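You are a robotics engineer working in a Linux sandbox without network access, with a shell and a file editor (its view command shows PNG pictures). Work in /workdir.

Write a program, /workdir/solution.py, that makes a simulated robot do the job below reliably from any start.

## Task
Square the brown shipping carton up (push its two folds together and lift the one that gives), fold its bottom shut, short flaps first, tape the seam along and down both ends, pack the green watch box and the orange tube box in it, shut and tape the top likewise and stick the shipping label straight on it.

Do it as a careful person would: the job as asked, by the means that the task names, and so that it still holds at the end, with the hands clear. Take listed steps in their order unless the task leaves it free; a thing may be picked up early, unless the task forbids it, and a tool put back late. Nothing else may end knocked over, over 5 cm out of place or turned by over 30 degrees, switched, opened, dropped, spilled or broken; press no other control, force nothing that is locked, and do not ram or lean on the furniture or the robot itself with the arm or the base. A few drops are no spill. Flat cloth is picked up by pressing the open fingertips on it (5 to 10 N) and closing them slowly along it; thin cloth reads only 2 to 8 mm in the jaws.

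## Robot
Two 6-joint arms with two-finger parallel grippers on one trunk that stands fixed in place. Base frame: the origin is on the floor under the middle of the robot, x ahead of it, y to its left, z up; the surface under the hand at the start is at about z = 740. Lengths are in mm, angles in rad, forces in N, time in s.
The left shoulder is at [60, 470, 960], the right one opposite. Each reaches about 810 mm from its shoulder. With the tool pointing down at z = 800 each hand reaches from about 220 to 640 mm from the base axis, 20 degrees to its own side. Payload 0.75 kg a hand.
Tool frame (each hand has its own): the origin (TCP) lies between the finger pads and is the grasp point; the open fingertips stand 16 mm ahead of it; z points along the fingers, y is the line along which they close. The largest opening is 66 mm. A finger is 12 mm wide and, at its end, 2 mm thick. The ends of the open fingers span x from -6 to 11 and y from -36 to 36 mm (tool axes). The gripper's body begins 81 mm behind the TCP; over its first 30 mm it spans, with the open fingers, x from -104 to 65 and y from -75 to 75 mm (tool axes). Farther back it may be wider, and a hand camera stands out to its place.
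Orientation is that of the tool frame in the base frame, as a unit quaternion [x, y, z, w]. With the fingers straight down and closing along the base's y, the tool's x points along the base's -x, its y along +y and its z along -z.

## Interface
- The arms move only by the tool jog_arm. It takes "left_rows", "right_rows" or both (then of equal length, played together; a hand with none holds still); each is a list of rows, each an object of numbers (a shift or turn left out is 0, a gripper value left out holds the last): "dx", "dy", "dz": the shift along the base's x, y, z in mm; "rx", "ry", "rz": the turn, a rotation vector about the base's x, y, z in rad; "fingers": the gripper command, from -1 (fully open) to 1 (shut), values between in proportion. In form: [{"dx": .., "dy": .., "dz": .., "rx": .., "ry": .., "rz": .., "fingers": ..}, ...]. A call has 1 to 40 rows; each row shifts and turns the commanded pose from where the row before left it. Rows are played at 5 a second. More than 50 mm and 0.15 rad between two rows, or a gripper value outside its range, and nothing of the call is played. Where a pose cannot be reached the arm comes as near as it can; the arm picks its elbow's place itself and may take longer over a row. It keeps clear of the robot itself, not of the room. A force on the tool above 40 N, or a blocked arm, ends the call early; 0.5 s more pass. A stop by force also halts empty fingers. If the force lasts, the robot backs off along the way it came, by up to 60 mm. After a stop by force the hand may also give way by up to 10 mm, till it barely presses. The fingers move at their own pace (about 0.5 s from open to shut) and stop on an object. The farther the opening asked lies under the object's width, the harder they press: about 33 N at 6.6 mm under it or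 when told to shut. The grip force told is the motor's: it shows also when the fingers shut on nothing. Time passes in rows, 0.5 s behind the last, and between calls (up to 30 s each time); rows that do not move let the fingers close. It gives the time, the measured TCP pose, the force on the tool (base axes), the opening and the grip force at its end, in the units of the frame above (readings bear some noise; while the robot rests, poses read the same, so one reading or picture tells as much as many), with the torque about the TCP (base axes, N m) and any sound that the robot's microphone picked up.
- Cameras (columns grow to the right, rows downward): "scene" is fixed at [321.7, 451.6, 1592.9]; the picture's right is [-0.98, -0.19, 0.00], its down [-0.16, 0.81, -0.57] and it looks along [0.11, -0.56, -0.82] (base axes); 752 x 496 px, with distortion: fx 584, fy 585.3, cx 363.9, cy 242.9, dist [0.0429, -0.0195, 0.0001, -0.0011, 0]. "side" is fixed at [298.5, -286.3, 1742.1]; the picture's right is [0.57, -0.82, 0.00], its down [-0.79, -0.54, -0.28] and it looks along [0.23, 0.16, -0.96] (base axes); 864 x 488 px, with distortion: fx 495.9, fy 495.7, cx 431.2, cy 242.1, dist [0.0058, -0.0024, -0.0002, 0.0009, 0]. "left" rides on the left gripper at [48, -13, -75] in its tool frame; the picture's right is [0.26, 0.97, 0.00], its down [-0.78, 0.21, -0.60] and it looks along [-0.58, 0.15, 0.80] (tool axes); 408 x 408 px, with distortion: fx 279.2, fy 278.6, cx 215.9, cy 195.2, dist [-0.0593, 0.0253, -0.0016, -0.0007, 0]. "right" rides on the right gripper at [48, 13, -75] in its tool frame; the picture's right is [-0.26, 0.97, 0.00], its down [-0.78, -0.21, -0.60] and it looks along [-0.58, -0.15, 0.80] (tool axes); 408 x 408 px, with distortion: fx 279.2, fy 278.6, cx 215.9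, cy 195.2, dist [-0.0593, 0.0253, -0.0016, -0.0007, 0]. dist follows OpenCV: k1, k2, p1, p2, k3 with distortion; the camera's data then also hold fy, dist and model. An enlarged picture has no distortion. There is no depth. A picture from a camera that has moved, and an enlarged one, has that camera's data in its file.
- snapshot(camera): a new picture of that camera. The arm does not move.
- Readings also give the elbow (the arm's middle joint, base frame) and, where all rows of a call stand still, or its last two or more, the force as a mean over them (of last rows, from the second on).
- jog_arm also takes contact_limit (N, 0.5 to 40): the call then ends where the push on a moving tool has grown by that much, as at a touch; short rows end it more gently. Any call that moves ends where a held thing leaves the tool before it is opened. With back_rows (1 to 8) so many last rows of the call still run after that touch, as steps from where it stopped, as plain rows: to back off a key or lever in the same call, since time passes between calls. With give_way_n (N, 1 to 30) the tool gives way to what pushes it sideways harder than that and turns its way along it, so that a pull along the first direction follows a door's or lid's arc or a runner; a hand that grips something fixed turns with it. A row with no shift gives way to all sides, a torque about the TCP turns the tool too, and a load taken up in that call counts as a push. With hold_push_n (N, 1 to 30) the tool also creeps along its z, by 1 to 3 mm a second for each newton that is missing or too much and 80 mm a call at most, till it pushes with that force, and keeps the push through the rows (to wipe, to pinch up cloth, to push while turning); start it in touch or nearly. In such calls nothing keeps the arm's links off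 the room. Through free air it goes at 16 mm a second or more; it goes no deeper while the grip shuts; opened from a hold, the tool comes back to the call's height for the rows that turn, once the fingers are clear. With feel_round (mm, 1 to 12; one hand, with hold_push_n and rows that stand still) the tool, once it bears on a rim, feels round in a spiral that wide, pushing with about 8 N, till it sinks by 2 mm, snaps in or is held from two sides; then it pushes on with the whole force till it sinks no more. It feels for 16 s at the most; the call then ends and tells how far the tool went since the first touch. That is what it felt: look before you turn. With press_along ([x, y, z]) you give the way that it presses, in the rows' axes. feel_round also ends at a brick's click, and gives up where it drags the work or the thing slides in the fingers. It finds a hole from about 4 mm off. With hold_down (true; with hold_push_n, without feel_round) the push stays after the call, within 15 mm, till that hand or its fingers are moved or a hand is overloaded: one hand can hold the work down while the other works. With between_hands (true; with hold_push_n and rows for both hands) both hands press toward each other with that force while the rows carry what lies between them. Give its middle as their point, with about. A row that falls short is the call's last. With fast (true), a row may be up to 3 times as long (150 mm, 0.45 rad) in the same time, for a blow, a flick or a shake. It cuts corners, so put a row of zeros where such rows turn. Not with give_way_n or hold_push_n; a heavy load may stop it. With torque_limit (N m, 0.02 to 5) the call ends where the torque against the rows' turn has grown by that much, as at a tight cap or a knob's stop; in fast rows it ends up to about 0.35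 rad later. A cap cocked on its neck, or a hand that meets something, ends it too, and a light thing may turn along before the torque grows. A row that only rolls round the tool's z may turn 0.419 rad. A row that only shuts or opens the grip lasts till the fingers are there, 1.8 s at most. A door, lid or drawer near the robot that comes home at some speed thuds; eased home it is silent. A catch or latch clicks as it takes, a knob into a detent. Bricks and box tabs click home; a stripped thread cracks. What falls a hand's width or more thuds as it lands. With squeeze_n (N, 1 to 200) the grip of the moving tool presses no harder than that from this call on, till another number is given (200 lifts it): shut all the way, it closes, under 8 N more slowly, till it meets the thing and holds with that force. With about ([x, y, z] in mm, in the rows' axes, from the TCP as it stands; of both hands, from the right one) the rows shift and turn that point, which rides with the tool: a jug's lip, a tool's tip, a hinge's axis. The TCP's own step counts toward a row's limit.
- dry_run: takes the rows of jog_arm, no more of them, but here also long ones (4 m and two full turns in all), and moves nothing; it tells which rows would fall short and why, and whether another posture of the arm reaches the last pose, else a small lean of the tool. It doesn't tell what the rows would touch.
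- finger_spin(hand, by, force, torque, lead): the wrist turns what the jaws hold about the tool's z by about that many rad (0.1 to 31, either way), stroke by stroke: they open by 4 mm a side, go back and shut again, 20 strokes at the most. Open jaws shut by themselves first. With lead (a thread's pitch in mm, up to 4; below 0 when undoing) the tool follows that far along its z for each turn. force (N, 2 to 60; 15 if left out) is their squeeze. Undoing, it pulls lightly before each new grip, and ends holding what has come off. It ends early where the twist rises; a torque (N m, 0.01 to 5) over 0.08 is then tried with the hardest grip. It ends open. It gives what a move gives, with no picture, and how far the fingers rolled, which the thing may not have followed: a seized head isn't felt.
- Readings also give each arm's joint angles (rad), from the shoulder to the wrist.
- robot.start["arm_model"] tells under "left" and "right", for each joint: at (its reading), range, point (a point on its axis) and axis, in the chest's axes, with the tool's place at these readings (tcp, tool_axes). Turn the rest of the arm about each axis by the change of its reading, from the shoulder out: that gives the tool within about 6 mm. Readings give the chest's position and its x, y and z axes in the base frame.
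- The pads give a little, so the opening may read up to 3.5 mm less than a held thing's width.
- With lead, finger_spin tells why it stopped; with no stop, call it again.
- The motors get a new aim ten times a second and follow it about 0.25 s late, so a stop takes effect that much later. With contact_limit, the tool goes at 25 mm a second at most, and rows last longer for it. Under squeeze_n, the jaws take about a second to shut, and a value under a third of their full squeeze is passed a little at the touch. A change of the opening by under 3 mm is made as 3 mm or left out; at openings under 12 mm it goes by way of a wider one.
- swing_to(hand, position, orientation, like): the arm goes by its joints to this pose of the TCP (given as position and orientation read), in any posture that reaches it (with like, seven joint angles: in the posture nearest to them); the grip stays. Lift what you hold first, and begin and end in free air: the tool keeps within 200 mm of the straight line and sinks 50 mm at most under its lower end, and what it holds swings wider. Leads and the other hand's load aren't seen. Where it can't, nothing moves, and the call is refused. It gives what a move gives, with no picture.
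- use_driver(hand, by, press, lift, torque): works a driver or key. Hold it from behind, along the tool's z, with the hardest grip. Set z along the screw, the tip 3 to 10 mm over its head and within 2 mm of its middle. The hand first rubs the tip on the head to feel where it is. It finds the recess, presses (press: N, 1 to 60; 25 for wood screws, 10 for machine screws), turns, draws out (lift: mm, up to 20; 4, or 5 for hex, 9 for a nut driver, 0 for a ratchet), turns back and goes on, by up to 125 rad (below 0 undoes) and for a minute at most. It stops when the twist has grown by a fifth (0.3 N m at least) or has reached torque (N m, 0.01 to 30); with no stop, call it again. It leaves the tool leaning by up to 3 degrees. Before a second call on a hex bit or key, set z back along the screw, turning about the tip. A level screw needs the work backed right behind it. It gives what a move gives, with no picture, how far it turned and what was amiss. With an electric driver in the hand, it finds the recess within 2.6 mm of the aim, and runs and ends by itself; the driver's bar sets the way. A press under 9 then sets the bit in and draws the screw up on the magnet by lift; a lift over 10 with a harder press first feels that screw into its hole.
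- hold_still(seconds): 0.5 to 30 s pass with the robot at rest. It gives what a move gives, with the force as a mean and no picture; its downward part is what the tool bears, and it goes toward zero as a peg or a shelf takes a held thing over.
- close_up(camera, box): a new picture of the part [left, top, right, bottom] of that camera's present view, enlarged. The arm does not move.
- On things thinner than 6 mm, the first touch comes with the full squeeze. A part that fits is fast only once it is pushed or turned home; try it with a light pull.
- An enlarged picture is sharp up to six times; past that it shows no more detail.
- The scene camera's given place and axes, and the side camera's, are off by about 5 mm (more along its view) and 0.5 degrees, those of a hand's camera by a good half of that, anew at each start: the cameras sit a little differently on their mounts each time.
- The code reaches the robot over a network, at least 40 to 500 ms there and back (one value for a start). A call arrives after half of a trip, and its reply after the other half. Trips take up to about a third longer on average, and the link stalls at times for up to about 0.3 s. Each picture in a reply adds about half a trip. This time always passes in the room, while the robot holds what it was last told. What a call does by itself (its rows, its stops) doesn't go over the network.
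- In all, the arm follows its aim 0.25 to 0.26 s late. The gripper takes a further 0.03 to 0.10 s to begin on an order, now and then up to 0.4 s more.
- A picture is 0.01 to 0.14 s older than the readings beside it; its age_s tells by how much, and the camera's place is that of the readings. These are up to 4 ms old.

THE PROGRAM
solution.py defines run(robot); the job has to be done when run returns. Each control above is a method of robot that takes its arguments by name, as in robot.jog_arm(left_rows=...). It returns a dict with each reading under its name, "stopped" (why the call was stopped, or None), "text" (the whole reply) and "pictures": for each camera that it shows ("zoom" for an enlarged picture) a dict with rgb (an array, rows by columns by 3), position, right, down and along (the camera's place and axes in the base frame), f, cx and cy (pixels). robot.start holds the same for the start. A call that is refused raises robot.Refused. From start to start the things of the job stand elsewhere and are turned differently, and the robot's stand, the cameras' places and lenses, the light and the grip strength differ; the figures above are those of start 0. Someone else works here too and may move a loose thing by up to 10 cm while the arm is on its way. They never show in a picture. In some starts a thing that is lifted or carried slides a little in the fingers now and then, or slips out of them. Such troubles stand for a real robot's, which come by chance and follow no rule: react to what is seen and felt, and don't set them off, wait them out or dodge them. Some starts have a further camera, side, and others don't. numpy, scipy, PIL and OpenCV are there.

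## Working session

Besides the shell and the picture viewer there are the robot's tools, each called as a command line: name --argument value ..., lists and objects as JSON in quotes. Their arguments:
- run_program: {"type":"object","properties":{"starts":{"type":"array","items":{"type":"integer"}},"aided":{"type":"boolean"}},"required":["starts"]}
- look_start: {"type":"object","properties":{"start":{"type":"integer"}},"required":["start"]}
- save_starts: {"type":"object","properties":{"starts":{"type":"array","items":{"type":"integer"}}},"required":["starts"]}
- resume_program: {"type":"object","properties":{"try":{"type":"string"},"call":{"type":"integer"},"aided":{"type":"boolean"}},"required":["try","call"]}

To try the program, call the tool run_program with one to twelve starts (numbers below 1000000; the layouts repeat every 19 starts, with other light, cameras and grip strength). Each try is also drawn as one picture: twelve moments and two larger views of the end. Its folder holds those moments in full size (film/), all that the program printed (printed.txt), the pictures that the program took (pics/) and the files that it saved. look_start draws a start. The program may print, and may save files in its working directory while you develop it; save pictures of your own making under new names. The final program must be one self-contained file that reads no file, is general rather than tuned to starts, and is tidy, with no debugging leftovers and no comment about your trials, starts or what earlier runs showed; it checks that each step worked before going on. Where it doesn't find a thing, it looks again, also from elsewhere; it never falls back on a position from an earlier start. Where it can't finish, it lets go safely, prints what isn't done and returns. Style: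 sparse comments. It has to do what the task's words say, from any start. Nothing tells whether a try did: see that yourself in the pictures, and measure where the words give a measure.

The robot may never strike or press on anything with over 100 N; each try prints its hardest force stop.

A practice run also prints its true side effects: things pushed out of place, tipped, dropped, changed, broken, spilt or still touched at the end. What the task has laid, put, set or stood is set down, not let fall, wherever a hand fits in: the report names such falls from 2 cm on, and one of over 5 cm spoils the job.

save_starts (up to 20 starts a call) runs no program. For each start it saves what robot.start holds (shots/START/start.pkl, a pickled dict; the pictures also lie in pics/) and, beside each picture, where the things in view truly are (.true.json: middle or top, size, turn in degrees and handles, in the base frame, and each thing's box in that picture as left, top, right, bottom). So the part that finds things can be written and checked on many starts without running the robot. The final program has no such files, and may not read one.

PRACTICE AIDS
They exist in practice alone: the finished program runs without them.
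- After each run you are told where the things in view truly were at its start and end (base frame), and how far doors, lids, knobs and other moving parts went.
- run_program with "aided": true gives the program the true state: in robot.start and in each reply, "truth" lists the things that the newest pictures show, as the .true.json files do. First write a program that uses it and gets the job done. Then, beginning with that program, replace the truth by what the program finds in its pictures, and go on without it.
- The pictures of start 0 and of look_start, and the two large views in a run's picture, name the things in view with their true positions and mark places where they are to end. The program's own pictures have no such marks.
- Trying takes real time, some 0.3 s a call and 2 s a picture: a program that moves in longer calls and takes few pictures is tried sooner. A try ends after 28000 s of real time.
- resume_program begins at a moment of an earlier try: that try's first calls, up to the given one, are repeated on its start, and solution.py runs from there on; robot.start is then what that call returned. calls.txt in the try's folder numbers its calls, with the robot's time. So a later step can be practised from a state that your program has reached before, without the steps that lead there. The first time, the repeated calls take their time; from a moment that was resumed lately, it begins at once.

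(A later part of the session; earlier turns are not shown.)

run_program --starts '[0,2,5]' --aided true

```text
start 0: the program ran to its end; ended at 1351 s after 831 calls; force stops 1, the hardest at 48 N; side effects: none; picture: runs/056_start0/film.png
truly, at the start (base frame, mm): brown shipping carton middle [430.0, -148.0, 742.0], turned -90.0 degrees; green watch box middle [455.0, 100.0, 770.0], turned -77.0 degrees; brown shipping carton inside top [383.0, -148.0, 818.0], turned -90.0 degrees; orange tube box middle [483.0, 223.0, 768.0], turned 162.0 degrees; shipping label middle [604.0, 140.0, 815.0], turned -90.0 degrees; brown shipping carton left bottom flap middle [343.0, -118.0, 748.0], turned to 0.0 degrees (shut 90.0, open 0.0); brown shipping carton front bottom flap middle [339.0, -148.0, 742.0], turned to 0.0 degrees (shut 90.0, open 0.0); brown shipping carton left wall middle [430.0, -118.0, 748.0], turned to 2.0 degrees (shut 90.0, open 0.0); brown shipping carton back bottom flap middle [340.0, -298.0, 751.0], turned to 0.0 degrees (shut 90.0, open 0.0); order board middle [420.0, 170.0, 744.0], turned -90.0 degrees; brown shipping carton back wall middle [431.0, -298.0, 751.0], turned to 178.0 degrees (shut 90.0, open 0.0); brown shipping carton left top flap middle [517.0, -117.0, 748.0], turned to 0.0 degrees (shut 90.0, open 0.0); brown shipping carton front top flap middle [522.0, -147.0, 742.0], turned to 0.0 degrees (shut 90.0, open 0.0); brown shipping carton back top flap middle [523.0, -297.0, 751.0], turned to 0.0 degrees (shut 90.0, open 0.0)
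truly, at the end (base frame, mm): brown shipping carton middle [394.0, -24.0, 795.0], turned 2.0 degrees; green watch box middle [391.0, -117.0, 768.0], turned 107.0 degrees; brown shipping carton inside top [396.0, -101.0, 748.0], turned 2.0 degrees; orange tube box middle [392.0, -113.0, 808.0], turned 91.0 degrees; shipping label middle [393.0, -63.0, 851.0], turned -88.0 degrees; red tape gun middle [494.0, -486.0, 769.0], turned 9.0 degrees; order board middle [420.0, 170.0, 744.0], turned -90.0 degrees
truly, parts that move: brown shipping carton left bottom flap turns from 90 (shut) to 0 (open) degrees: 0 at the start, 0 to 167.4 on the way, 89.7 at the end; brown shipping carton front bottom flap turns from 90 (shut) to 0 (open) degrees: 0 at the start, -5.8 to 90.1 on the way, 90 at the end; brown shipping carton left wall turns from 90 (shut) to 0 (open) degrees: 2 at the start, 2 to 135 on the way, 90 at the end; brown shipping carton back bottom flap turns from 90 (shut) to 0 (open) degrees: 0 at the start, -82 to 90.3 on the way, 90 at the end; brown shipping carton back wall turns from 90 (shut) to 0 (open) degrees: 178 at the start, 45 to 178 on the way, 90 at the end; brown shipping carton left top flap turns from 90 (shut) to 0 (open) degrees: 0 at the start, 0 to 167.1 on the way, 90.6 at the end; brown shipping carton front top flap turns from 90 (shut) to 0 (open) degrees: 0 at the start, -65.1 to 90.4 on the way, 90.4 at the end; brown shipping carton back top flap turns from 90 (shut) to 0 (open) degrees: 0 at the start, -73 to 90.5 on the way, 90.3 at the end

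start 2: the program ran to its end; ended at 398 s after 249 calls; force stops 0; side effects: none; picture: runs/056_start2/film.png
truly, at the start (base frame, mm): brown shipping carton middle [452.0, -154.0, 742.0], turned -93.0 degrees; green watch box middle [367.0, 266.0, 770.0], turned 20.0 degrees; brown shipping carton inside top [405.0, -151.0, 818.0], turned -93.0 degrees; orange tube box middle [503.0, 209.0, 768.0], turned -124.0 degrees; shipping label middle [614.0, 163.0, 815.0], turned -96.0 degrees; brown shipping carton left bottom flap middle [366.0, -118.0, 748.0], turned to 0.0 degrees (shut 90.0, open 0.0); brown shipping carton front bottom flap middle [361.0, -148.0, 742.0], turned to 0.0 degrees (shut 90.0, open 0.0); brown shipping carton left wall middle [454.0, -124.0, 748.0], turned to 2.0 degrees (shut 90.0, open 0.0); brown shipping carton back bottom flap middle [352.0, -298.0, 751.0], turned to 0.0 degrees (shut 90.0, open 0.0); brown shipping carton back wall middle [443.0, -303.0, 751.0], turned to 178.0 degrees (shut 90.0, open 0.0); brown shipping carton right bottom flap middle [354.0, -328.0, 744.0], turned to -0.0 degrees (shut 90.0, open 0.0); brown shipping carton left top flap middle [541.0, -129.0, 748.0], turned to 0.0 degrees (shut 90.0, open 0.0); brown shipping carton front top flap middle [543.0, -159.0, 742.0], turned to 0.0 degrees (shut 90.0, open 0.0); brown shipping carton right wall middle [441.0, -333.0, 744.0], turned to 2.0 degrees (shut 90.0, open 0.0); order board middle [409.0, 217.0, 744.0], turned -99.0 degrees; brown shipping carton back top flap middle [534.0, -309.0, 751.0], turned to 0.0 degrees (shut 90.0, open 0.0)
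truly, at the end (base frame, mm): brown shipping carton middle [387.0, -8.0, 869.0], turned -176.0 degrees; green watch box middle [367.0, 266.0, 770.0], turned 20.0 degrees; brown shipping carton inside top [392.0, -84.0, 916.0], turned -176.0 degrees; orange tube box middle [503.0, 209.0, 768.0], turned -124.0 degrees; shipping label middle [614.0, 163.0, 815.0], turned -96.0 degrees; red tape gun middle [486.0, -483.0, 769.0], turned 1.0 degrees; yellow t-shirt middle [734.0, -650.0, 775.0], its own corners (two of the hem, then the upper outer ends) [[653.0, -645.0, 742.0], [729.0, -627.0, 741.0], [750.0, -748.0, 741.0], [673.0, -577.0, 743.0]], the middle of its top edge [826.0, -703.0, 742.0], 17% lying open; brown shipping carton back top flap middle [393.0, -162.0, 778.0], turned to -0.9 degrees (shut 90.0, open 0.0); brown shipping carton back wall middle [393.0, -161.0, 869.0], turned to 91.9 degrees (shut 90.0, open 0.0); order board middle [409.0, 217.0, 744.0], turned -99.0 degrees; brown shipping carton back bottom flap middle [391.0, -131.0, 945.0], turned to 53.3 degrees (shut 90.0, open 0.0); brown shipping carton left top flap middle [497.0, -77.0, 782.0], turned to 0.0 degrees (shut 90.0, open 0.0); brown shipping carton left wall middle [497.0, -77.0, 869.0], turned to 88.1 degrees (shut 90.0, open 0.0); brown shipping carton right top flap middle [284.0, -92.0, 782.0], turned to -0.0 degrees (shut 90.0, open 0.0); brown shipping carton left bottom flap middle [459.0, -78.0, 919.0], turned to 88.6 degrees (shut 90.0, open 0.0); brown shipping carton right wall middle [284.0, -92.0, 869.0], turned to 88.1 degrees (shut 90.0, open 0.0)
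truly, parts that move: brown shipping carton left bottom flap turns from 90 (shut) to 0 (open) degrees: 0 at the start, 0 to 167.9 on the way, 88.6 at the end; brown shipping carton front bottom flap turns from 90 (shut) to 0 (open) degrees: 0 at the start, -5.4 to 87.3 on the way, 51.2 at the end; brown shipping carton left wall turns from 90 (shut) to 0 (open) degrees: 2 at the start, 2 to 135 on the way, 88.1 at the end; brown shipping carton back bottom flap turns from 90 (shut) to 0 (open) degrees: 0 at the start, -88.1 to 90.3 on the way, 53.3 at the end; brown shipping carton back wall turns from 90 (shut) to 0 (open) degrees: 178 at the start, 45 to 178 on the way, 91.9 at the end; brown shipping carton right bottom flap turns from 90 (shut) to 0 (open) degrees: -0 at the start, -0 to 166.9 on the way, 89.7 at the end; brown shipping carton left top flap turns from 90 (shut) to 0 (open) degrees: 0 at the start, 0 to 0 on the way, 0 at the end; brown shipping carton front top flap turns from 90 (shut) to 0 (open) degrees: 0 at the start, -2.8 to 3.6 on the way, 1.9 at the end

start 5: the program ran to its end; ended at 202 s after 105 calls; force stops 0; side effects: post carton back bottom is still touched; picture: runs/056_start5/film.png
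truly, at the start (base frame, mm): brown shipping carton middle [378.0, -127.0, 742.0], turned -83.0 degrees; green watch box middle [333.0, 130.0, 768.0], turned -163.0 degrees; brown shipping carton inside top [331.0, -133.0, 818.0], turned -83.0 degrees; orange tube box middle [468.0, 262.0, 768.0], turned -81.0 degrees; shipping label middle [575.0, 116.0, 815.0], turned -83.0 degrees; order board middle [396.0, 208.0, 744.0], turned -105.0 degrees; label feeder middle [601.0, 119.0, 777.0], turned -83.0 degrees; brown shipping carton left wall middle [374.0, -97.0, 748.0], turned to 2.0 degrees (shut 90.0, open 0.0); brown shipping carton left bottom flap middle [287.0, -108.0, 748.0], turned to 0.0 degrees (shut 90.0, open 0.0); brown shipping carton front bottom flap middle [287.0, -138.0, 742.0], turned to 0.0 degrees (shut 90.0, open 0.0); brown shipping carton left top flap middle [461.0, -87.0, 748.0], turned to 0.0 degrees (shut 90.0, open 0.0); brown shipping carton front top flap middle [468.0, -117.0, 742.0], turned to 0.0 degrees (shut 90.0, open 0.0); brown shipping carton back wall middle [395.0, -276.0, 751.0], turned to 178.0 degrees (shut 90.0, open 0.0); brown shipping carton back bottom flap middle [304.0, -287.0, 751.0], turned to 0.0 degrees (shut 90.0, open 0.0); brown shipping carton right wall middle [399.0, -306.0, 744.0], turned to 2.0 degrees (shut 90.0, open 0.0); brown shipping carton back top flap middle [486.0, -266.0, 751.0], turned to 0.0 degrees (shut 90.0, open 0.0)
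truly, at the end (base frame, mm): brown shipping carton middle [412.0, -77.0, 886.0], turned -91.0 degrees; green watch box middle [333.0, 130.0, 768.0], turned -163.0 degrees; brown shipping carton inside top [387.0, -79.0, 972.0], turned -91.0 degrees; orange tube box middle [468.0, 262.0, 768.0], turned -81.0 degrees; shipping label middle [575.0, 116.0, 815.0], turned -83.0 degrees; brown shipping carton back bottom flap middle [368.0, -153.0, 1054.0], turned to -26.8 degrees (shut 90.0, open 0.0); brown shipping carton back wall middle [447.0, -153.0, 1014.0], turned to 118.5 degrees (shut 90.0, open 0.0); brown shipping carton left bottom flap middle [348.0, -9.0, 977.0], turned to 1.6 degrees (shut 90.0, open 0.0); brown shipping carton right bottom flap middle [344.0, -221.0, 969.0], turned to 0.3 degrees (shut 90.0, open 0.0); brown shipping carton left wall middle [432.0, -9.0, 954.0], turned to 61.5 degrees (shut 90.0, open 0.0); brown shipping carton front bottom flap middle [324.0, -76.0, 910.0], turned to 0.4 degrees (shut 90.0, open 0.0); brown shipping carton right wall middle [428.0, -222.0, 946.0], turned to 61.5 degrees (shut 90.0, open 0.0); brown shipping carton back top flap middle [535.0, -154.0, 990.0], turned to 0.0 degrees (shut 90.0, open 0.0); brown shipping carton left top flap middle [516.0, -9.0, 931.0], turned to 0.0 degrees (shut 90.0, open 0.0); brown shipping carton right top flap middle [512.0, -222.0, 923.0], turned to -0.0 degrees (shut 90.0, open 0.0); brown shipping carton front top flap middle [501.0, -78.0, 862.0], turned to 0.0 degrees (shut 90.0, open 0.0)
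truly, parts that move: brown shipping carton left wall turns from 90 (shut) to 0 (open) degrees: 2 at the start, 2 to 89.1 on the way, 61.5 at the end; brown shipping carton left bottom flap turns from 90 (shut) to 0 (open) degrees: 0 at the start, 0 to 1.6 on the way, 1.6 at the end; brown shipping carton front bottom flap turns from 90 (shut) to 0 (open) degrees: 0 at the start, 0 to 0.4 on the way, 0.4 at the end; brown shipping carton left top flap turns from 90 (shut) to 0 (open) degrees: 0 at the start, 0 to 0 on the way, 0 at the end; brown shipping carton front top flap turns from 90 (shut) to 0 (open) degrees: 0 at the start, 0 to 0 on the way, 0 at the end; brown shipping carton back wall turns from 90 (shut) to 0 (open) degrees: 178 at the start, 90.9 to 178 on the way, 118.5 at the end; brown shipping carton back bottom flap turns from 90 (shut) to 0 (open) degrees: 0 at the start, -88.6 to 0 on the way, -26.8 at the end; brown shipping carton right wall turns from 90 (shut) to 0 (open) degrees: 2 at the start, 2 to 89.1 on the way, 61.5 at the end
```

```bash
cd /workdir; dev/lg "" "^==|TROUBLE|GAVE|VISION|TAPE|flap |edge|planned"
```

```text
#### 056_start0
== 0 find the things t=0 calls 0 cpu 1
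  edge 289.0
== 1 square the carton t=93 calls 47 cpu 12
  flap 2 true -0.0
  flap 40 true 39.5
  VISION FAIL
== 2 fold the far short flap of the bottom t=199 calls 109 cpu 17
  VISION FAIL
== 3 fold the near short flap of the bottom t=265 calls 149 cpu 25
== 4 fold the long flaps of the bottom and tape them t=324 calls 187 cpu 34
  VISION FAIL
TROUBLE the roller caught on the far corner
  VISION FAIL
  VISION FAIL
  VISION FAIL
  TAPE whole True
== 5 turn the carton over t=612 calls 372 cpu 53
== 6 open its top t=699 calls 410 cpu 60
== 7 pack the green box t=737 calls 433 cpu 64
  planned ('green', np.float64(1.9), 'left', array([-0.31, -0.  , -0.95]), array([405.81, -97.19,   0.01]), array([369., -50.,   0.]))
== 8 pack the orange box t=814 calls 481 cpu 74
  planned ('orange', np.float64(8.6), 'left', array([-0.41, -0.  , -0.91]), array([367.84, -51.97,   0.  ]), array([367.84, -51.97,   0.  ]))
== 9 fold the far short flap of the top t=889 calls 531 cpu 83
== 10 fold the near short flap of the top t=950 calls 572 cpu 92
== 11 fold the long flaps of the top and tape them t=1007 calls 610 cpu 100
TROUBLE the roller caught on the far corner
  VISION FAIL
  VISION FAIL
  VISION FAIL
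  TAPE whole False
== 12 stick the label on t=1275 calls 780 cpu 116
== end t=1350 calls 831 cpu 117
#### 056_start2
== 0 find the things t=0 calls 0 cpu 1
  edge 286.0
== 1 square the carton t=96 calls 47 cpu 12
  flap 2 true -0.0
  flap 44 true 42.5
  VISION FAIL
== 2 fold the far short flap of the bottom t=187 calls 106 cpu 17
  VISION FAIL
== 3 fold the near short flap of the bottom t=247 calls 145 cpu 25
== 4 fold the long flaps of the bottom and tape them t=306 calls 183 cpu 33
TROUBLE the right hand cannot reach [ 434. -500.  761.]
GAVE UP no free way for the right hand
#### 056_start5
== 0 find the things t=0 calls 0 cpu 0
  edge 236.0
== 1 square the carton t=102 calls 46 cpu 12
  flap 0 true -0.0
  planned (np.float64(7.662641453276365), array([ 440.  , -200.  ,   -1.47]))
  flap 42 true 44.1
TROUBLE no free way for the left hand
GAVE UP no free way for the right hand
```

```bash
cd /workdir; grep -vE "^ *(fold -?[0-9]|nip )" runs/056_start0/log.txt | cut -c1-190 | sed -n 1,150p
```

```text
== 0 find the things t=0 calls 0 cpu 1
  match flat    [ 430 -226]  270 views 2 clear 0.48 shown 1.9 like 0.91 err [ 0 -3] 0
  match leaflet [ 852 -173]    1 views 2 clear 0.34 shown 1.9 like 0.50 
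  match flat    [ 431 -227]  -90 views 2 clear 0.47 shown 1.9 like 0.92 err [ 1 -4] 0
  calib ['s', 's', 'l', 'l', 'l', 'l', 'l', 'l', 'r', 'r', 'r', 'r', 'r', 'r'] [0.3, 0.3, 0.3, 0.3, 0.3, 0.6, 0.3, 0.4, 0.4, 0.2, 0.2, 0.3, 0.4, 0.4]
  gauge [3.36 4.02] 0.41
  match gun     [ 499 -503]   10 views 3 clear 0.54 shown 3.0 like 0.52 err [-1  3] -1
  match label   [607 143]   -0 views 3 clear 0.70 shown 2.9 like 0.94 err [ 2 -2] -1
  match green   [458 104]  283 views 3 clear 0.60 shown 3.0 like 0.96 err [2 0] 0
  match orange  [486 226]  162 views 3 clear 0.64 shown 2.9 like 0.70 err [ 3 -1] -1
  match board   [424 174]   -0 views 3 clear 0.62 shown 2.1 like 0.86 err [3 0] -1
  match leaflet [ 849 -172]   -0 views 8 clear 0.52 shown 3.7 like 0.50 err [ 1 -9] -1
  edge 289.0
== 1 square the carton t=93 calls 47 cpu 12
  match flat    [ 434 -219]  -90 views 3 clear 0.65 shown 2.9 like 0.98 err [0 0] -0
  flap 2 true -0.0
  choose right lever room 4.0 (52,) [ 1.02  0.1   2.54 -1.42  0.54 -2.52]
     pose 1 [ 312.1  -267.99  777.43] q [ 1.02  0.34  2.54 -1.8   0.55 -2.07] room 0.56 part 6 gap 60.0 to [ 849.56 -172.19  765.  ] trunk 6 4.0
  choose left hold room 12.0 (-95, 46, 0.2) [ 0.93  1.    0.95  0.61  0.58 -0.85]
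  match flat    [ 433 -219]  -90 views 4 clear 0.65 shown 2.1 like 0.90 err [0 0] -0
  match flat    [ 448 -215]  -85 views 4 clear 0.55 shown 3.0 like 0.92 err [0 0] -1
  flap 40 true 39.5
  choose right carry room 3.2 (-1,) [ 1.08  0.27  2.56 -1.89  0.69  1.1 ]
     pose 0 [ 320.98 -251.96  815.42] q [ 1.08  0.27  2.56 -1.89  0.69  1.1 ] room 0.54 part 6 gap 60.0 to [ 849.56 -172.19  765.  ] trunk 6 3.2
  match flat    [ 448 -215]  -84 views 4 clear 0.54 shown 2.5 like 0.79 err [ 0 -1] -1
pinched    t=157 L [411 -55 867] [ 3 -2 -1] R [ 369 -250  776] [-3 -3  8] op 2.6 bbf=-39 lw=2 rw=2 [array([ 440.79, -139.93,  742.  ]), -84.58687526245022, 0]
  choose left push room 20.0 (0, 1) [ 0.63  0.34  1.3   0.66  1.15 -1.14]
bent       t=173 L [ 415 -137  955] [-3  7 -3] R [ 368 -107 1060] [ 0 -3  4] op 2.6 bbf=-39 lw=135 rw=135 [array([ 432.8 , -279.99,  945.  ]), -96.58687526245022, 7]
released   t=176 L [393  11 919] [ 3 -3 -2] R [ 362 -103 1059] [ 0  0 -1] op 2.2 bbf=-28 lw=84 rw=84 [array([ 404.89, -154.18,  877.  ]), -97.58687526245022, 13]
upright    t=188 R [  31 -102   29] [5 2 0] op 2.2 [ 403 -104 1016] yaw 8 tilt 10 skew 10 [  0   0   0 -44] [0 0 0 0]
down       t=192 R [  33 -102   30] [-4 -2 11] op 2.2 [403 -98 934] yaw 8 tilt 8 skew 9 [  0   0   0 -41] [ 0  1  0 -1]
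  fit  views 3 clear 0.23 shown 3.0 err [3 5 0] -10 skew -10 [ 4 16  2  8]
  VISION FAIL
seen       t=199 R [-117 -143  214] [3 0 2] op 65.9 [385 -99 922] yaw 9 tilt 0 skew 10 [  0   0   0 -40] [0 1 0 0]
== 2 fold the far short flap of the bottom t=199 calls 109 cpu 17
  choose right fold room 5.4 (30, -1, -12) [ 0.74  0.31  1.48 -0.15  0.57 -1.27]
     pose 7 [429.11 -88.12 948.47] q [ 0.87  0.23  1.85 -0.54  0.32 -0.79] room 0.98 part 8 gap 5.4 to [386.05 -22.29 960.01] trunk 0 50.0
  fit? views 2 clear 0.53 shown 1.3 err [ 0 -1  0] -0 skew 0 [0 0 0 0]
creased    t=232 R [43  4 63] [ 1  0 -3] op 0.0 [394 -91 922] yaw 7 tilt 0 skew 3 [ 68  -1   0 -39] [0 1 0 0]
  fit  views 3 clear 0.26 shown 2.8 err [ 0 -8  0] 5 skew 7 [-2 -5  0 19]
  VISION FAIL
seen       t=237 R [-99  80 200] [-1 -4 -2] op 65.9 [394 -91 922] yaw 7 tilt 0 skew 3 [ 68  -1   0 -39] [0 1 0 0]
  choose right straddle room 11.9 (18, -1, 12) [ 0.68  0.67  0.83  0.24  1.44 -1.05]
  fit? views 3 clear 0.49 shown 1.7 err [ 0 -2  0] -0 skew 0 [-2 -1  0 -1]
astride    t=253 R [ 85  13 -33] [0 1 3] op 59.9 [394 -91 922] yaw 7 tilt 0 skew 3 [125  -1   0 -39] [0 1 0 0]
  NOTE stopped in row 4 (right hand): the held thing left the tool; the commanded pose is now the measured one
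  NOTE stopped in row 5 (right hand): the held thing left the tool; the commanded pose is now the measured one
nipped     t=261 R [85 17 52] [-5 -6 -3] op 60.3 [394 -96 922] yaw 9 tilt 0 skew 3 [108  -1   0 -39] [0 1 0 0]
  fit  views 3 clear 0.46 shown 3.0 err [ 1 -1  0] -1 skew -0 [ 2 -1  0 -1]
seen       t=265 R [  95 -158  244] [ 2  1 -1] op 65.9 [394 -96 922] yaw 9 tilt 0 skew 3 [108  -1   0 -39] [0 1 0 0]
== 3 fold the near short flap of the bottom t=265 calls 149 cpu 25
  choose right fold room 18.9 (-30, 1, -12) [ 0.75  0.32  1.46  0.71  1.6  -0.61]
  fit? views 2 clear 0.49 shown 1.0 err [ 0 -1  0] -1 skew -0 [-30  -1   0  -1]
creased    t=297 R [-52  20  69] [ 1 -1 -2] op 0.0 [396 -94 922] yaw 9 tilt 0 skew 3 [ 90  -1  66 -39] [0 1 0 1]
  fit  views 3 clear 0.49 shown 2.9 err [1 0 0] -0 skew 0 [ 0  1 -2 -1]
seen       t=301 R [  97 -124  182] [-4 -2 -3] op 65.9 [396 -94 922] yaw 9 tilt 0 skew 3 [ 90  -1  66 -39] [0 1 0 1]
  choose right straddle room 12.1 (-18, 1, -12) [ 0.88  0.16  1.65  0.23  1.11 -0.95]
  fit? views 3 clear 0.52 shown 1.6 err [0 0 0] -0 skew 0 [ 0  1 -2 -1]
astride    t=314 R [-81  12 -34] [1 1 4] op 59.9 [396 -93 922] yaw 9 tilt 0 skew 3 [ 90  -1 123 -39] [0 1 0 1]
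  NOTE stopped in row 4 (right hand): the held thing left the tool; the commanded pose is now the measured one
nipped     t=322 R [-79  11  43] [ 0  0 -2] op 60.3 [392 -96 922] yaw 8 tilt 0 skew 3 [ 90  -1  94 -39] [0 1 0 0]
  fit  views 3 clear 0.48 shown 3.0 err [ 0 -1  0] -0 skew 0 [ 0  1  0 -1]
seen       t=324 R [-171  -68  253] [ 1  0 -2] op 65.9 [392 -96 922] yaw 8 tilt 0 skew 3 [ 90  -1  94 -39] [0 1 0 0]
== 4 fold the long flaps of the bottom and tape them t=324 calls 187 cpu 34
  choose right fold room 20.0 (0, 1, 0) [0.78 0.41 1.29 0.65 1.05 0.34]
  fit? views 2 clear 0.42 shown 1.2 err [ 0 -1  0] -0 skew 0 [-10  -1 -86  -1]
creased    t=349 R [  4  71 127] [ 1  0 -2] op 0.0 [ 392 -101  922] yaw 9 tilt 0 skew 3 [ 90  21  88 -39] [ 0 -1  0  2]
  fit  views 3 clear 0.46 shown 2.9 err [ 0 -2  0] -0 skew 0 [0 1 4 1]
seen       t=352 R [ -35 -150  164] [5 1 0] op 65.9 [ 392 -101  922] yaw 9 tilt 0 skew 3 [ 90  21  88 -39] [ 0 -1  0  2]
  choose left push room 20.0 (0, -1) [0.82 0.36 1.6  1.06 0.6  0.22]
  choose right push room 20.0 (0, 1) [ 0.09  0.47  1.91  1.38  1.48 -0.87]
  fit? views 2 clear 0.46 shown 1.5 err [ 1 -2  0] -0 skew 0 [ 4 -1  6  1]
folded     t=381 L [-2 24  5] [0 2 5] R [ 20 -23   3] [ 0 -3 13] op 0.0 [ 395 -104  922] yaw 10 tilt 0 skew 1 [90 88 90 90] [0 1 0 0]
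palm       t=384 L [ -4 -18   2] [-3  7 10] R [ 20 -22   3] [ 1 -2 12] op 0.0 [ 395 -104  922] yaw 10 tilt 0 skew 1 [90 86 90 90] [0 2 0 0]
  fit  views 3 clear 0.40 shown 2.1 err [ 0 -1  0] 0 skew 1 [ 16  -6   0 -16]
  VISION FAIL
seen       t=388 L [ -4 -18   2] [-2  3 11] R [ -61 -140  217] [ 0  0 -2] op 65.9 [ 395 -105  922] yaw 10 tilt 0 skew 1 [90 86 90 90] [0 1 0 0]
  match gun     [ 499 -504]   11 views 4 clear 0.55 shown 3.5 like 0.79 err [-2  2] 0
  match gun     [ 498 -501]    8 views 4 clear 0.56 shown 2.6 like 0.98 err [-3  5] -2
gun        t=412 L [ -4 -19   2] [ 1  1 11] op 21.5 [ 395 -105  922] yaw 10 tilt 0 skew 1 [90 86 90 90] [0 0 0 1]
      roller [ 176 -452   35] off in gun [ 4  8 -2] turn [-0.2  0.8  2.8] T [-0.1  0.3 -0.1]
ready      t=420 L [ -4 -19   2] [ 0 -2 15] R [145   1 -62] [-7 -3 -6] op 21.5 [ 395 -106  922] yaw 10 tilt 0 skew 1 [90 86 90 90] [0 0 0 1]
      roller [152   2 -64] off in gun [ 3  6 -1] turn [-0.1  0.5  2.2] T [ 0.1  0.1 -0. ]
116 -52 80 t=422 L [ -4 -18   2] [ 0 -2 15] R [110   7 -61] [12  6 -4] op 21.8 [ 395 -106  922] yaw 10 tilt 0 skew 1 [90 86 90 90] [0 0 0 1]
      roller [121  10 -62] off in gun [ 3 10 -3] turn [-0.2  1.1  3.5] T [ 0.  -0.6  0. ]
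  NOTE heard: rip
116 -36 80 t=423 L [ -4 -18   2] [ 2 -2 15] R [109   1 -42] [ 5  2 -8] op 21.8 [ 395 -106  922] yaw 10 tilt 0 skew 1 [90 86 90 90] [0 0 0 1]
      roller [122   7 -43] off in gun [ 3 12 -5] turn [-0.4  1.9  4.2] T [ 0.2 -0.7 -0.1]
116 -20 80 t=425 L [ -4 -19   2] [ 0 -3 16] R [109   2 -22] [-1 -1 -7] op 21.8 [ 395 -106  922] yaw 10 tilt 0 skew 1 [90 86 90 90] [0 0 0 1]
      roller [120   7 -24] off in gun [ 3 11 -6] turn [-0.4  2.   3.7] T [ 0.2 -0.6 -0.1]
116 -5 80  t=426 L [ -5 -19   2] [ 0 -3 16] R [108   0  -3] [-2 -2 -7] op 21.8 [ 395 -106  922] yaw 10 tilt 0 skew 1 [90 86 90 90] [0 0 0 1]
      roller [123   6  -4] off in gun [ 4 14 -5] turn [-0.3  1.9  4.8] T [ 0.3 -0.5 -0.1]
116 6 80   t=427 L [ -4 -19   2] [ 0 -1 16] R [102   2  12] [-4 -3 -6] op 21.8 [ 395 -105  922] yaw 10 tilt 0 skew 1 [90 86 90 90] [0 0 0 1]
      roller [115   8  10] off in gun [ 4 12 -6] turn [-0.4  2.   4.3] T [ 0.2 -0.2 -0. ]
  NOTE heard: rip
113 12 79  t=428 L [ -4 -19   2] [ 0 -2 15] R [103   1   8] [12  5 -1] op 21.8 [ 395 -105  922] yaw 10 tilt 0 skew 1 [90 86 90 90] [0 0 0 1]
      roller [117   7   7] off in gun [ 4 14 -6] turn [-0.4  2.1  4.8] T [ 0.1 -0.2  0.1]
113 12 79  t=429 L [ -4 -19   2] [ 0 -2 16] R [102   1   8] [ 8  3 -4] op 21.8 [ 395 -105  922] yaw 10 tilt 0 skew 1 [90 86 90 90] [0 0 0 1]
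      roller [117   7   7] off in gun [ 4 14 -6] turn [-0.4  2.1  4.8] T [ 0.2 -0.2  0. ]
113 12 79  t=430 L [ -4 -19   2] [ 0 -2 15] R [102  -1  11] [ 0 -1 -7] op 21.8 [ 395 -105  922] yaw 10 tilt 0 skew 1 [90 86 90 90] [0 0 0 1]
      roller [114   5   9] off in gun [ 3 12 -6] turn [-0.4  2.2  4. ] T [ 0.2 -0.3 -0. ]
102 12 77  t=432 L [ -4 -19   2] [ 0 -3 16] R [102  -6  12] [10  4 -2] op 21.8 [ 395 -105  922] yaw 10 tilt 0 skew 1 [90 86 90 90] [0 0 0 1]
      roller [116   0  11] off in gun [ 4 14 -7] turn [-0.4  2.3  4.6] T [-0.  -0.3  0.1]
88 11 73   t=434 L [ -4 -19   2] [ 0 -2 15] R [96 -9  5] [9 3 1] op 22.2 [ 395 -105  922] yaw 10 tilt 0 skew 1 [90 86 90 90] [0 0 0 1]
      roller [115  -2   6] off in gun [ 4 19 -7] turn [-0.4  2.5  6. ] T [-0.  -0.7  0.1]
70 11 65   t=436 L [ -3 -19   2] [-1 -1 15] R [ 87 -12   0] [13  4 -2] op 22.9 [ 394 -106  922] yaw 10 tilt 0 skew -0 [90 86 90 90] [0 0 0 1]
      roller [114  -6   7] off in gun [ 5 27 -6] turn [-0.4  2.3  8.4] T [ 0.2 -1.   0.1]
TROUBLE the roller caught on the far corner
trouble    t=436 L [ -3 -19   2] [-1 -1 15] R [ 87 -12   0] [13  4 -2] op 22.9 [ 394 -106  922] yaw 10 tilt 0 skew -0 [90 86 90 90] [0 0 0 1]
      roller [114  -6   7] off in gun [ 5 27 -6] turn [-0.4  2.3  8.4] T [ 0.2 -1.   0.1]
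  NOTE heard: snap
gun down   t=447 L [ -2 -19   2] [-2 -2 15] op 21.5 [ 393 -105  922] yaw 10 tilt 0 skew -0 [90 87 90 90] [0 1 0 0]
  NOTE stopped in row 1 (right hand): the force on the tool passed its limit at 48 N (the readings are from after the stop); the commanded pose is now the measured one
  fit  views 3 clear 0.39 shown 3.0 err [ 1 -2  0] 1 skew 2 [  4  -5  18 -18]
  VISION FAIL
seen       t=467 R [-100  -92   19] [1 0 1] op 65.9 [390 -96 922] yaw 10 tilt 0 skew -0 [90 87 90 90] [ 0  1  0 -1]
  choose left push room 20.0 (0, -1) [0.9  0.52 1.45 1.02 0.52 0.3 ]
  choose right push room 20.0 (-12, -1) [0.47 0.44 1.52 0.87 1.24 2.82]
  fit? views 2 clear 0.42 shown 1.1 err [ 1 -1  0] -0 skew 0 [  6  -7 -78  -4]
folded     t=494 L [-8 22  6] [ 1 -2  6] R [ 23 -20   4] [-1  0  6] op 0.0 [390 -96 922] yaw 10 tilt 0 skew -0 [90 87 90 90] [ 0  1  0 -1]
palm       t=496 L [ -6 -10   2] [-3  4  8] R [ 23 -17   4] [0 0 8] op 0.0 [ 392 -101  922] yaw 10 tilt 0 skew -0 [90 88 90 90] [ 0 -2  0  3]
  fit  views 3 clear 0.39 shown 2.2 err [ 1 -1  0] -1 skew -0 [  0  -6 -52 -18]
  VISION FAIL
seen       t=500 L [ -6 -10   2] [-2  4  8] R [  68 -179  167] [ 0 -1 -2] op 65.9 [ 392 -102  922] yaw 10 tilt 0 skew -0 [90 88 90 90] [ 0 -2  0  4]
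  match gun     [ 499 -496]   11 views 4 clear 0.53 shown 3.6 like 0.80 err [-2  3] -0
  match gun     [ 498 -494]    9 views 4 clear 0.56 shown 2.4 like 0.98 err [-2  5] -2
gun        t=526 L [ -6 -10   2] [-2  2  9] op 21.8 [ 392 -103  922] yaw 10 tilt 0 skew -0 [90 88 90 90] [ 0 -2  0  4]
      roller [ 178 -449   41] off in gun [ 2  6 -3] turn [-0.1  0.8  2.1] T [-0.2  0.2 -0. ]
ready      t=533 L [ -5 -10   2] [ 0 -2 14] R [143   2 -66] [ 4  2 -4] op 21.8 [ 392 -103  922] yaw 10 tilt 0 skew -0 [90 88 90 90] [ 0 -2  0  4]
      roller [148   4 -65] off in gun [ 0  5 -2] turn [-0.1  0.3  2. ] T [ 0.   0.1 -0.1]
116 -52 80 t=536 L [ -6 -10   2] [-2 -2 14] R [110   4 -58] [12  4 -3] op 22.2 [ 392 -103  922] yaw 10 tilt 0 skew -0 [90 88 90 90] [ 0 -2  0  4]
      roller [123   6 -58] off in gun [ 2 13 -2] turn [-0.1  0.6  4.4] T [ 0.1 -0.7  0.1]
  NOTE heard: rip
116 -36 80 t=537 L [ -6 -10   2] [-2 -1 14] R [109   2 -40] [ 6  2 -7] op 22.2 [ 392 -103  922] yaw 10 tilt 0 skew -0 [90 88 90 90] [ 0 -2  0  4]
      roller [120   6 -39] off in gun [ 1 11 -3] turn [-0.2  0.9  3.6] T [ 0.2 -0.8 -0.1]
  NOTE heard: rip
116 -20 80 t=539 L [ -6 -11   2] [-1 -2 14] R [109   1 -22] [ 1  0 -7] op 22.2 [ 392 -102  922] yaw 10 tilt 0 skew -0 [90 88 90 90] [ 0 -2  0  4]
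      roller [121   2 -22] off in gun [ 2 12 -2] turn [-0.   0.3  4.1] T [ 0.3 -0.8 -0.1]
  NOTE heard: rip
116 -5 80  t=540 L [ -6 -11   2] [-1  0 15] R [109  -1  -3] [-1 -2 -7] op 22.2 [ 392 -102  922] yaw 10 tilt 0 skew -0 [90 88 90 90] [ 0 -2  0  4]
      roller [120   2  -2] off in gun [ 1 12 -3] turn [-0.2  0.8  4. ] T [ 0.2 -0.7 -0.1]
  NOTE heard: rip
116 6 80   t=541 L [ -6 -10   2] [-2 -2 14] R [100   3  11] [-4 -2 -5] op 22.2 [ 392 -102  922] yaw 10 tilt 0 skew -0 [90 88 90 90] [ 0 -2  0  4]
      roller [113   5  11] off in gun [ 2 12 -2] turn [-0.1  0.3  4.2] T [ 0.2 -0.3 -0. ]
113 12 79  t=542 L [ -6 -10   2] [-2  0 15] R [100   2  11] [10  5  0] op 22.2 [ 392 -102  922] yaw 10 tilt 0 skew -0 [90 88 90 90] [ 0 -2  0  3]
      roller [112   6  11] off in gun [ 2 12 -4] turn [-0.2  1.   4. ] T [ 0.  -0.1  0.1]
102 12 77  t=544 L [ -6 -10   2] [-2 -2 14] R [95 -4 15] [8 4 2] op 22.2 [ 392 -102  922] yaw 10 tilt 0 skew -0 [90 88 90 90] [ 0 -2  0  3]
      roller [106   1  16] off in gun [ 1 11 -5] turn [-0.3  1.5  3.7] T [-0.1 -0.1  0.1]
  NOTE heard: rip
88 11 73   t=545 L [ -5 -10   2] [-2  0 14] R [81 -3 13] [6 2 3] op 21.8 [ 392 -102  922] yaw 10 tilt 0 skew -0 [90 90 90 90] [ 0 -1  0  3]
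```

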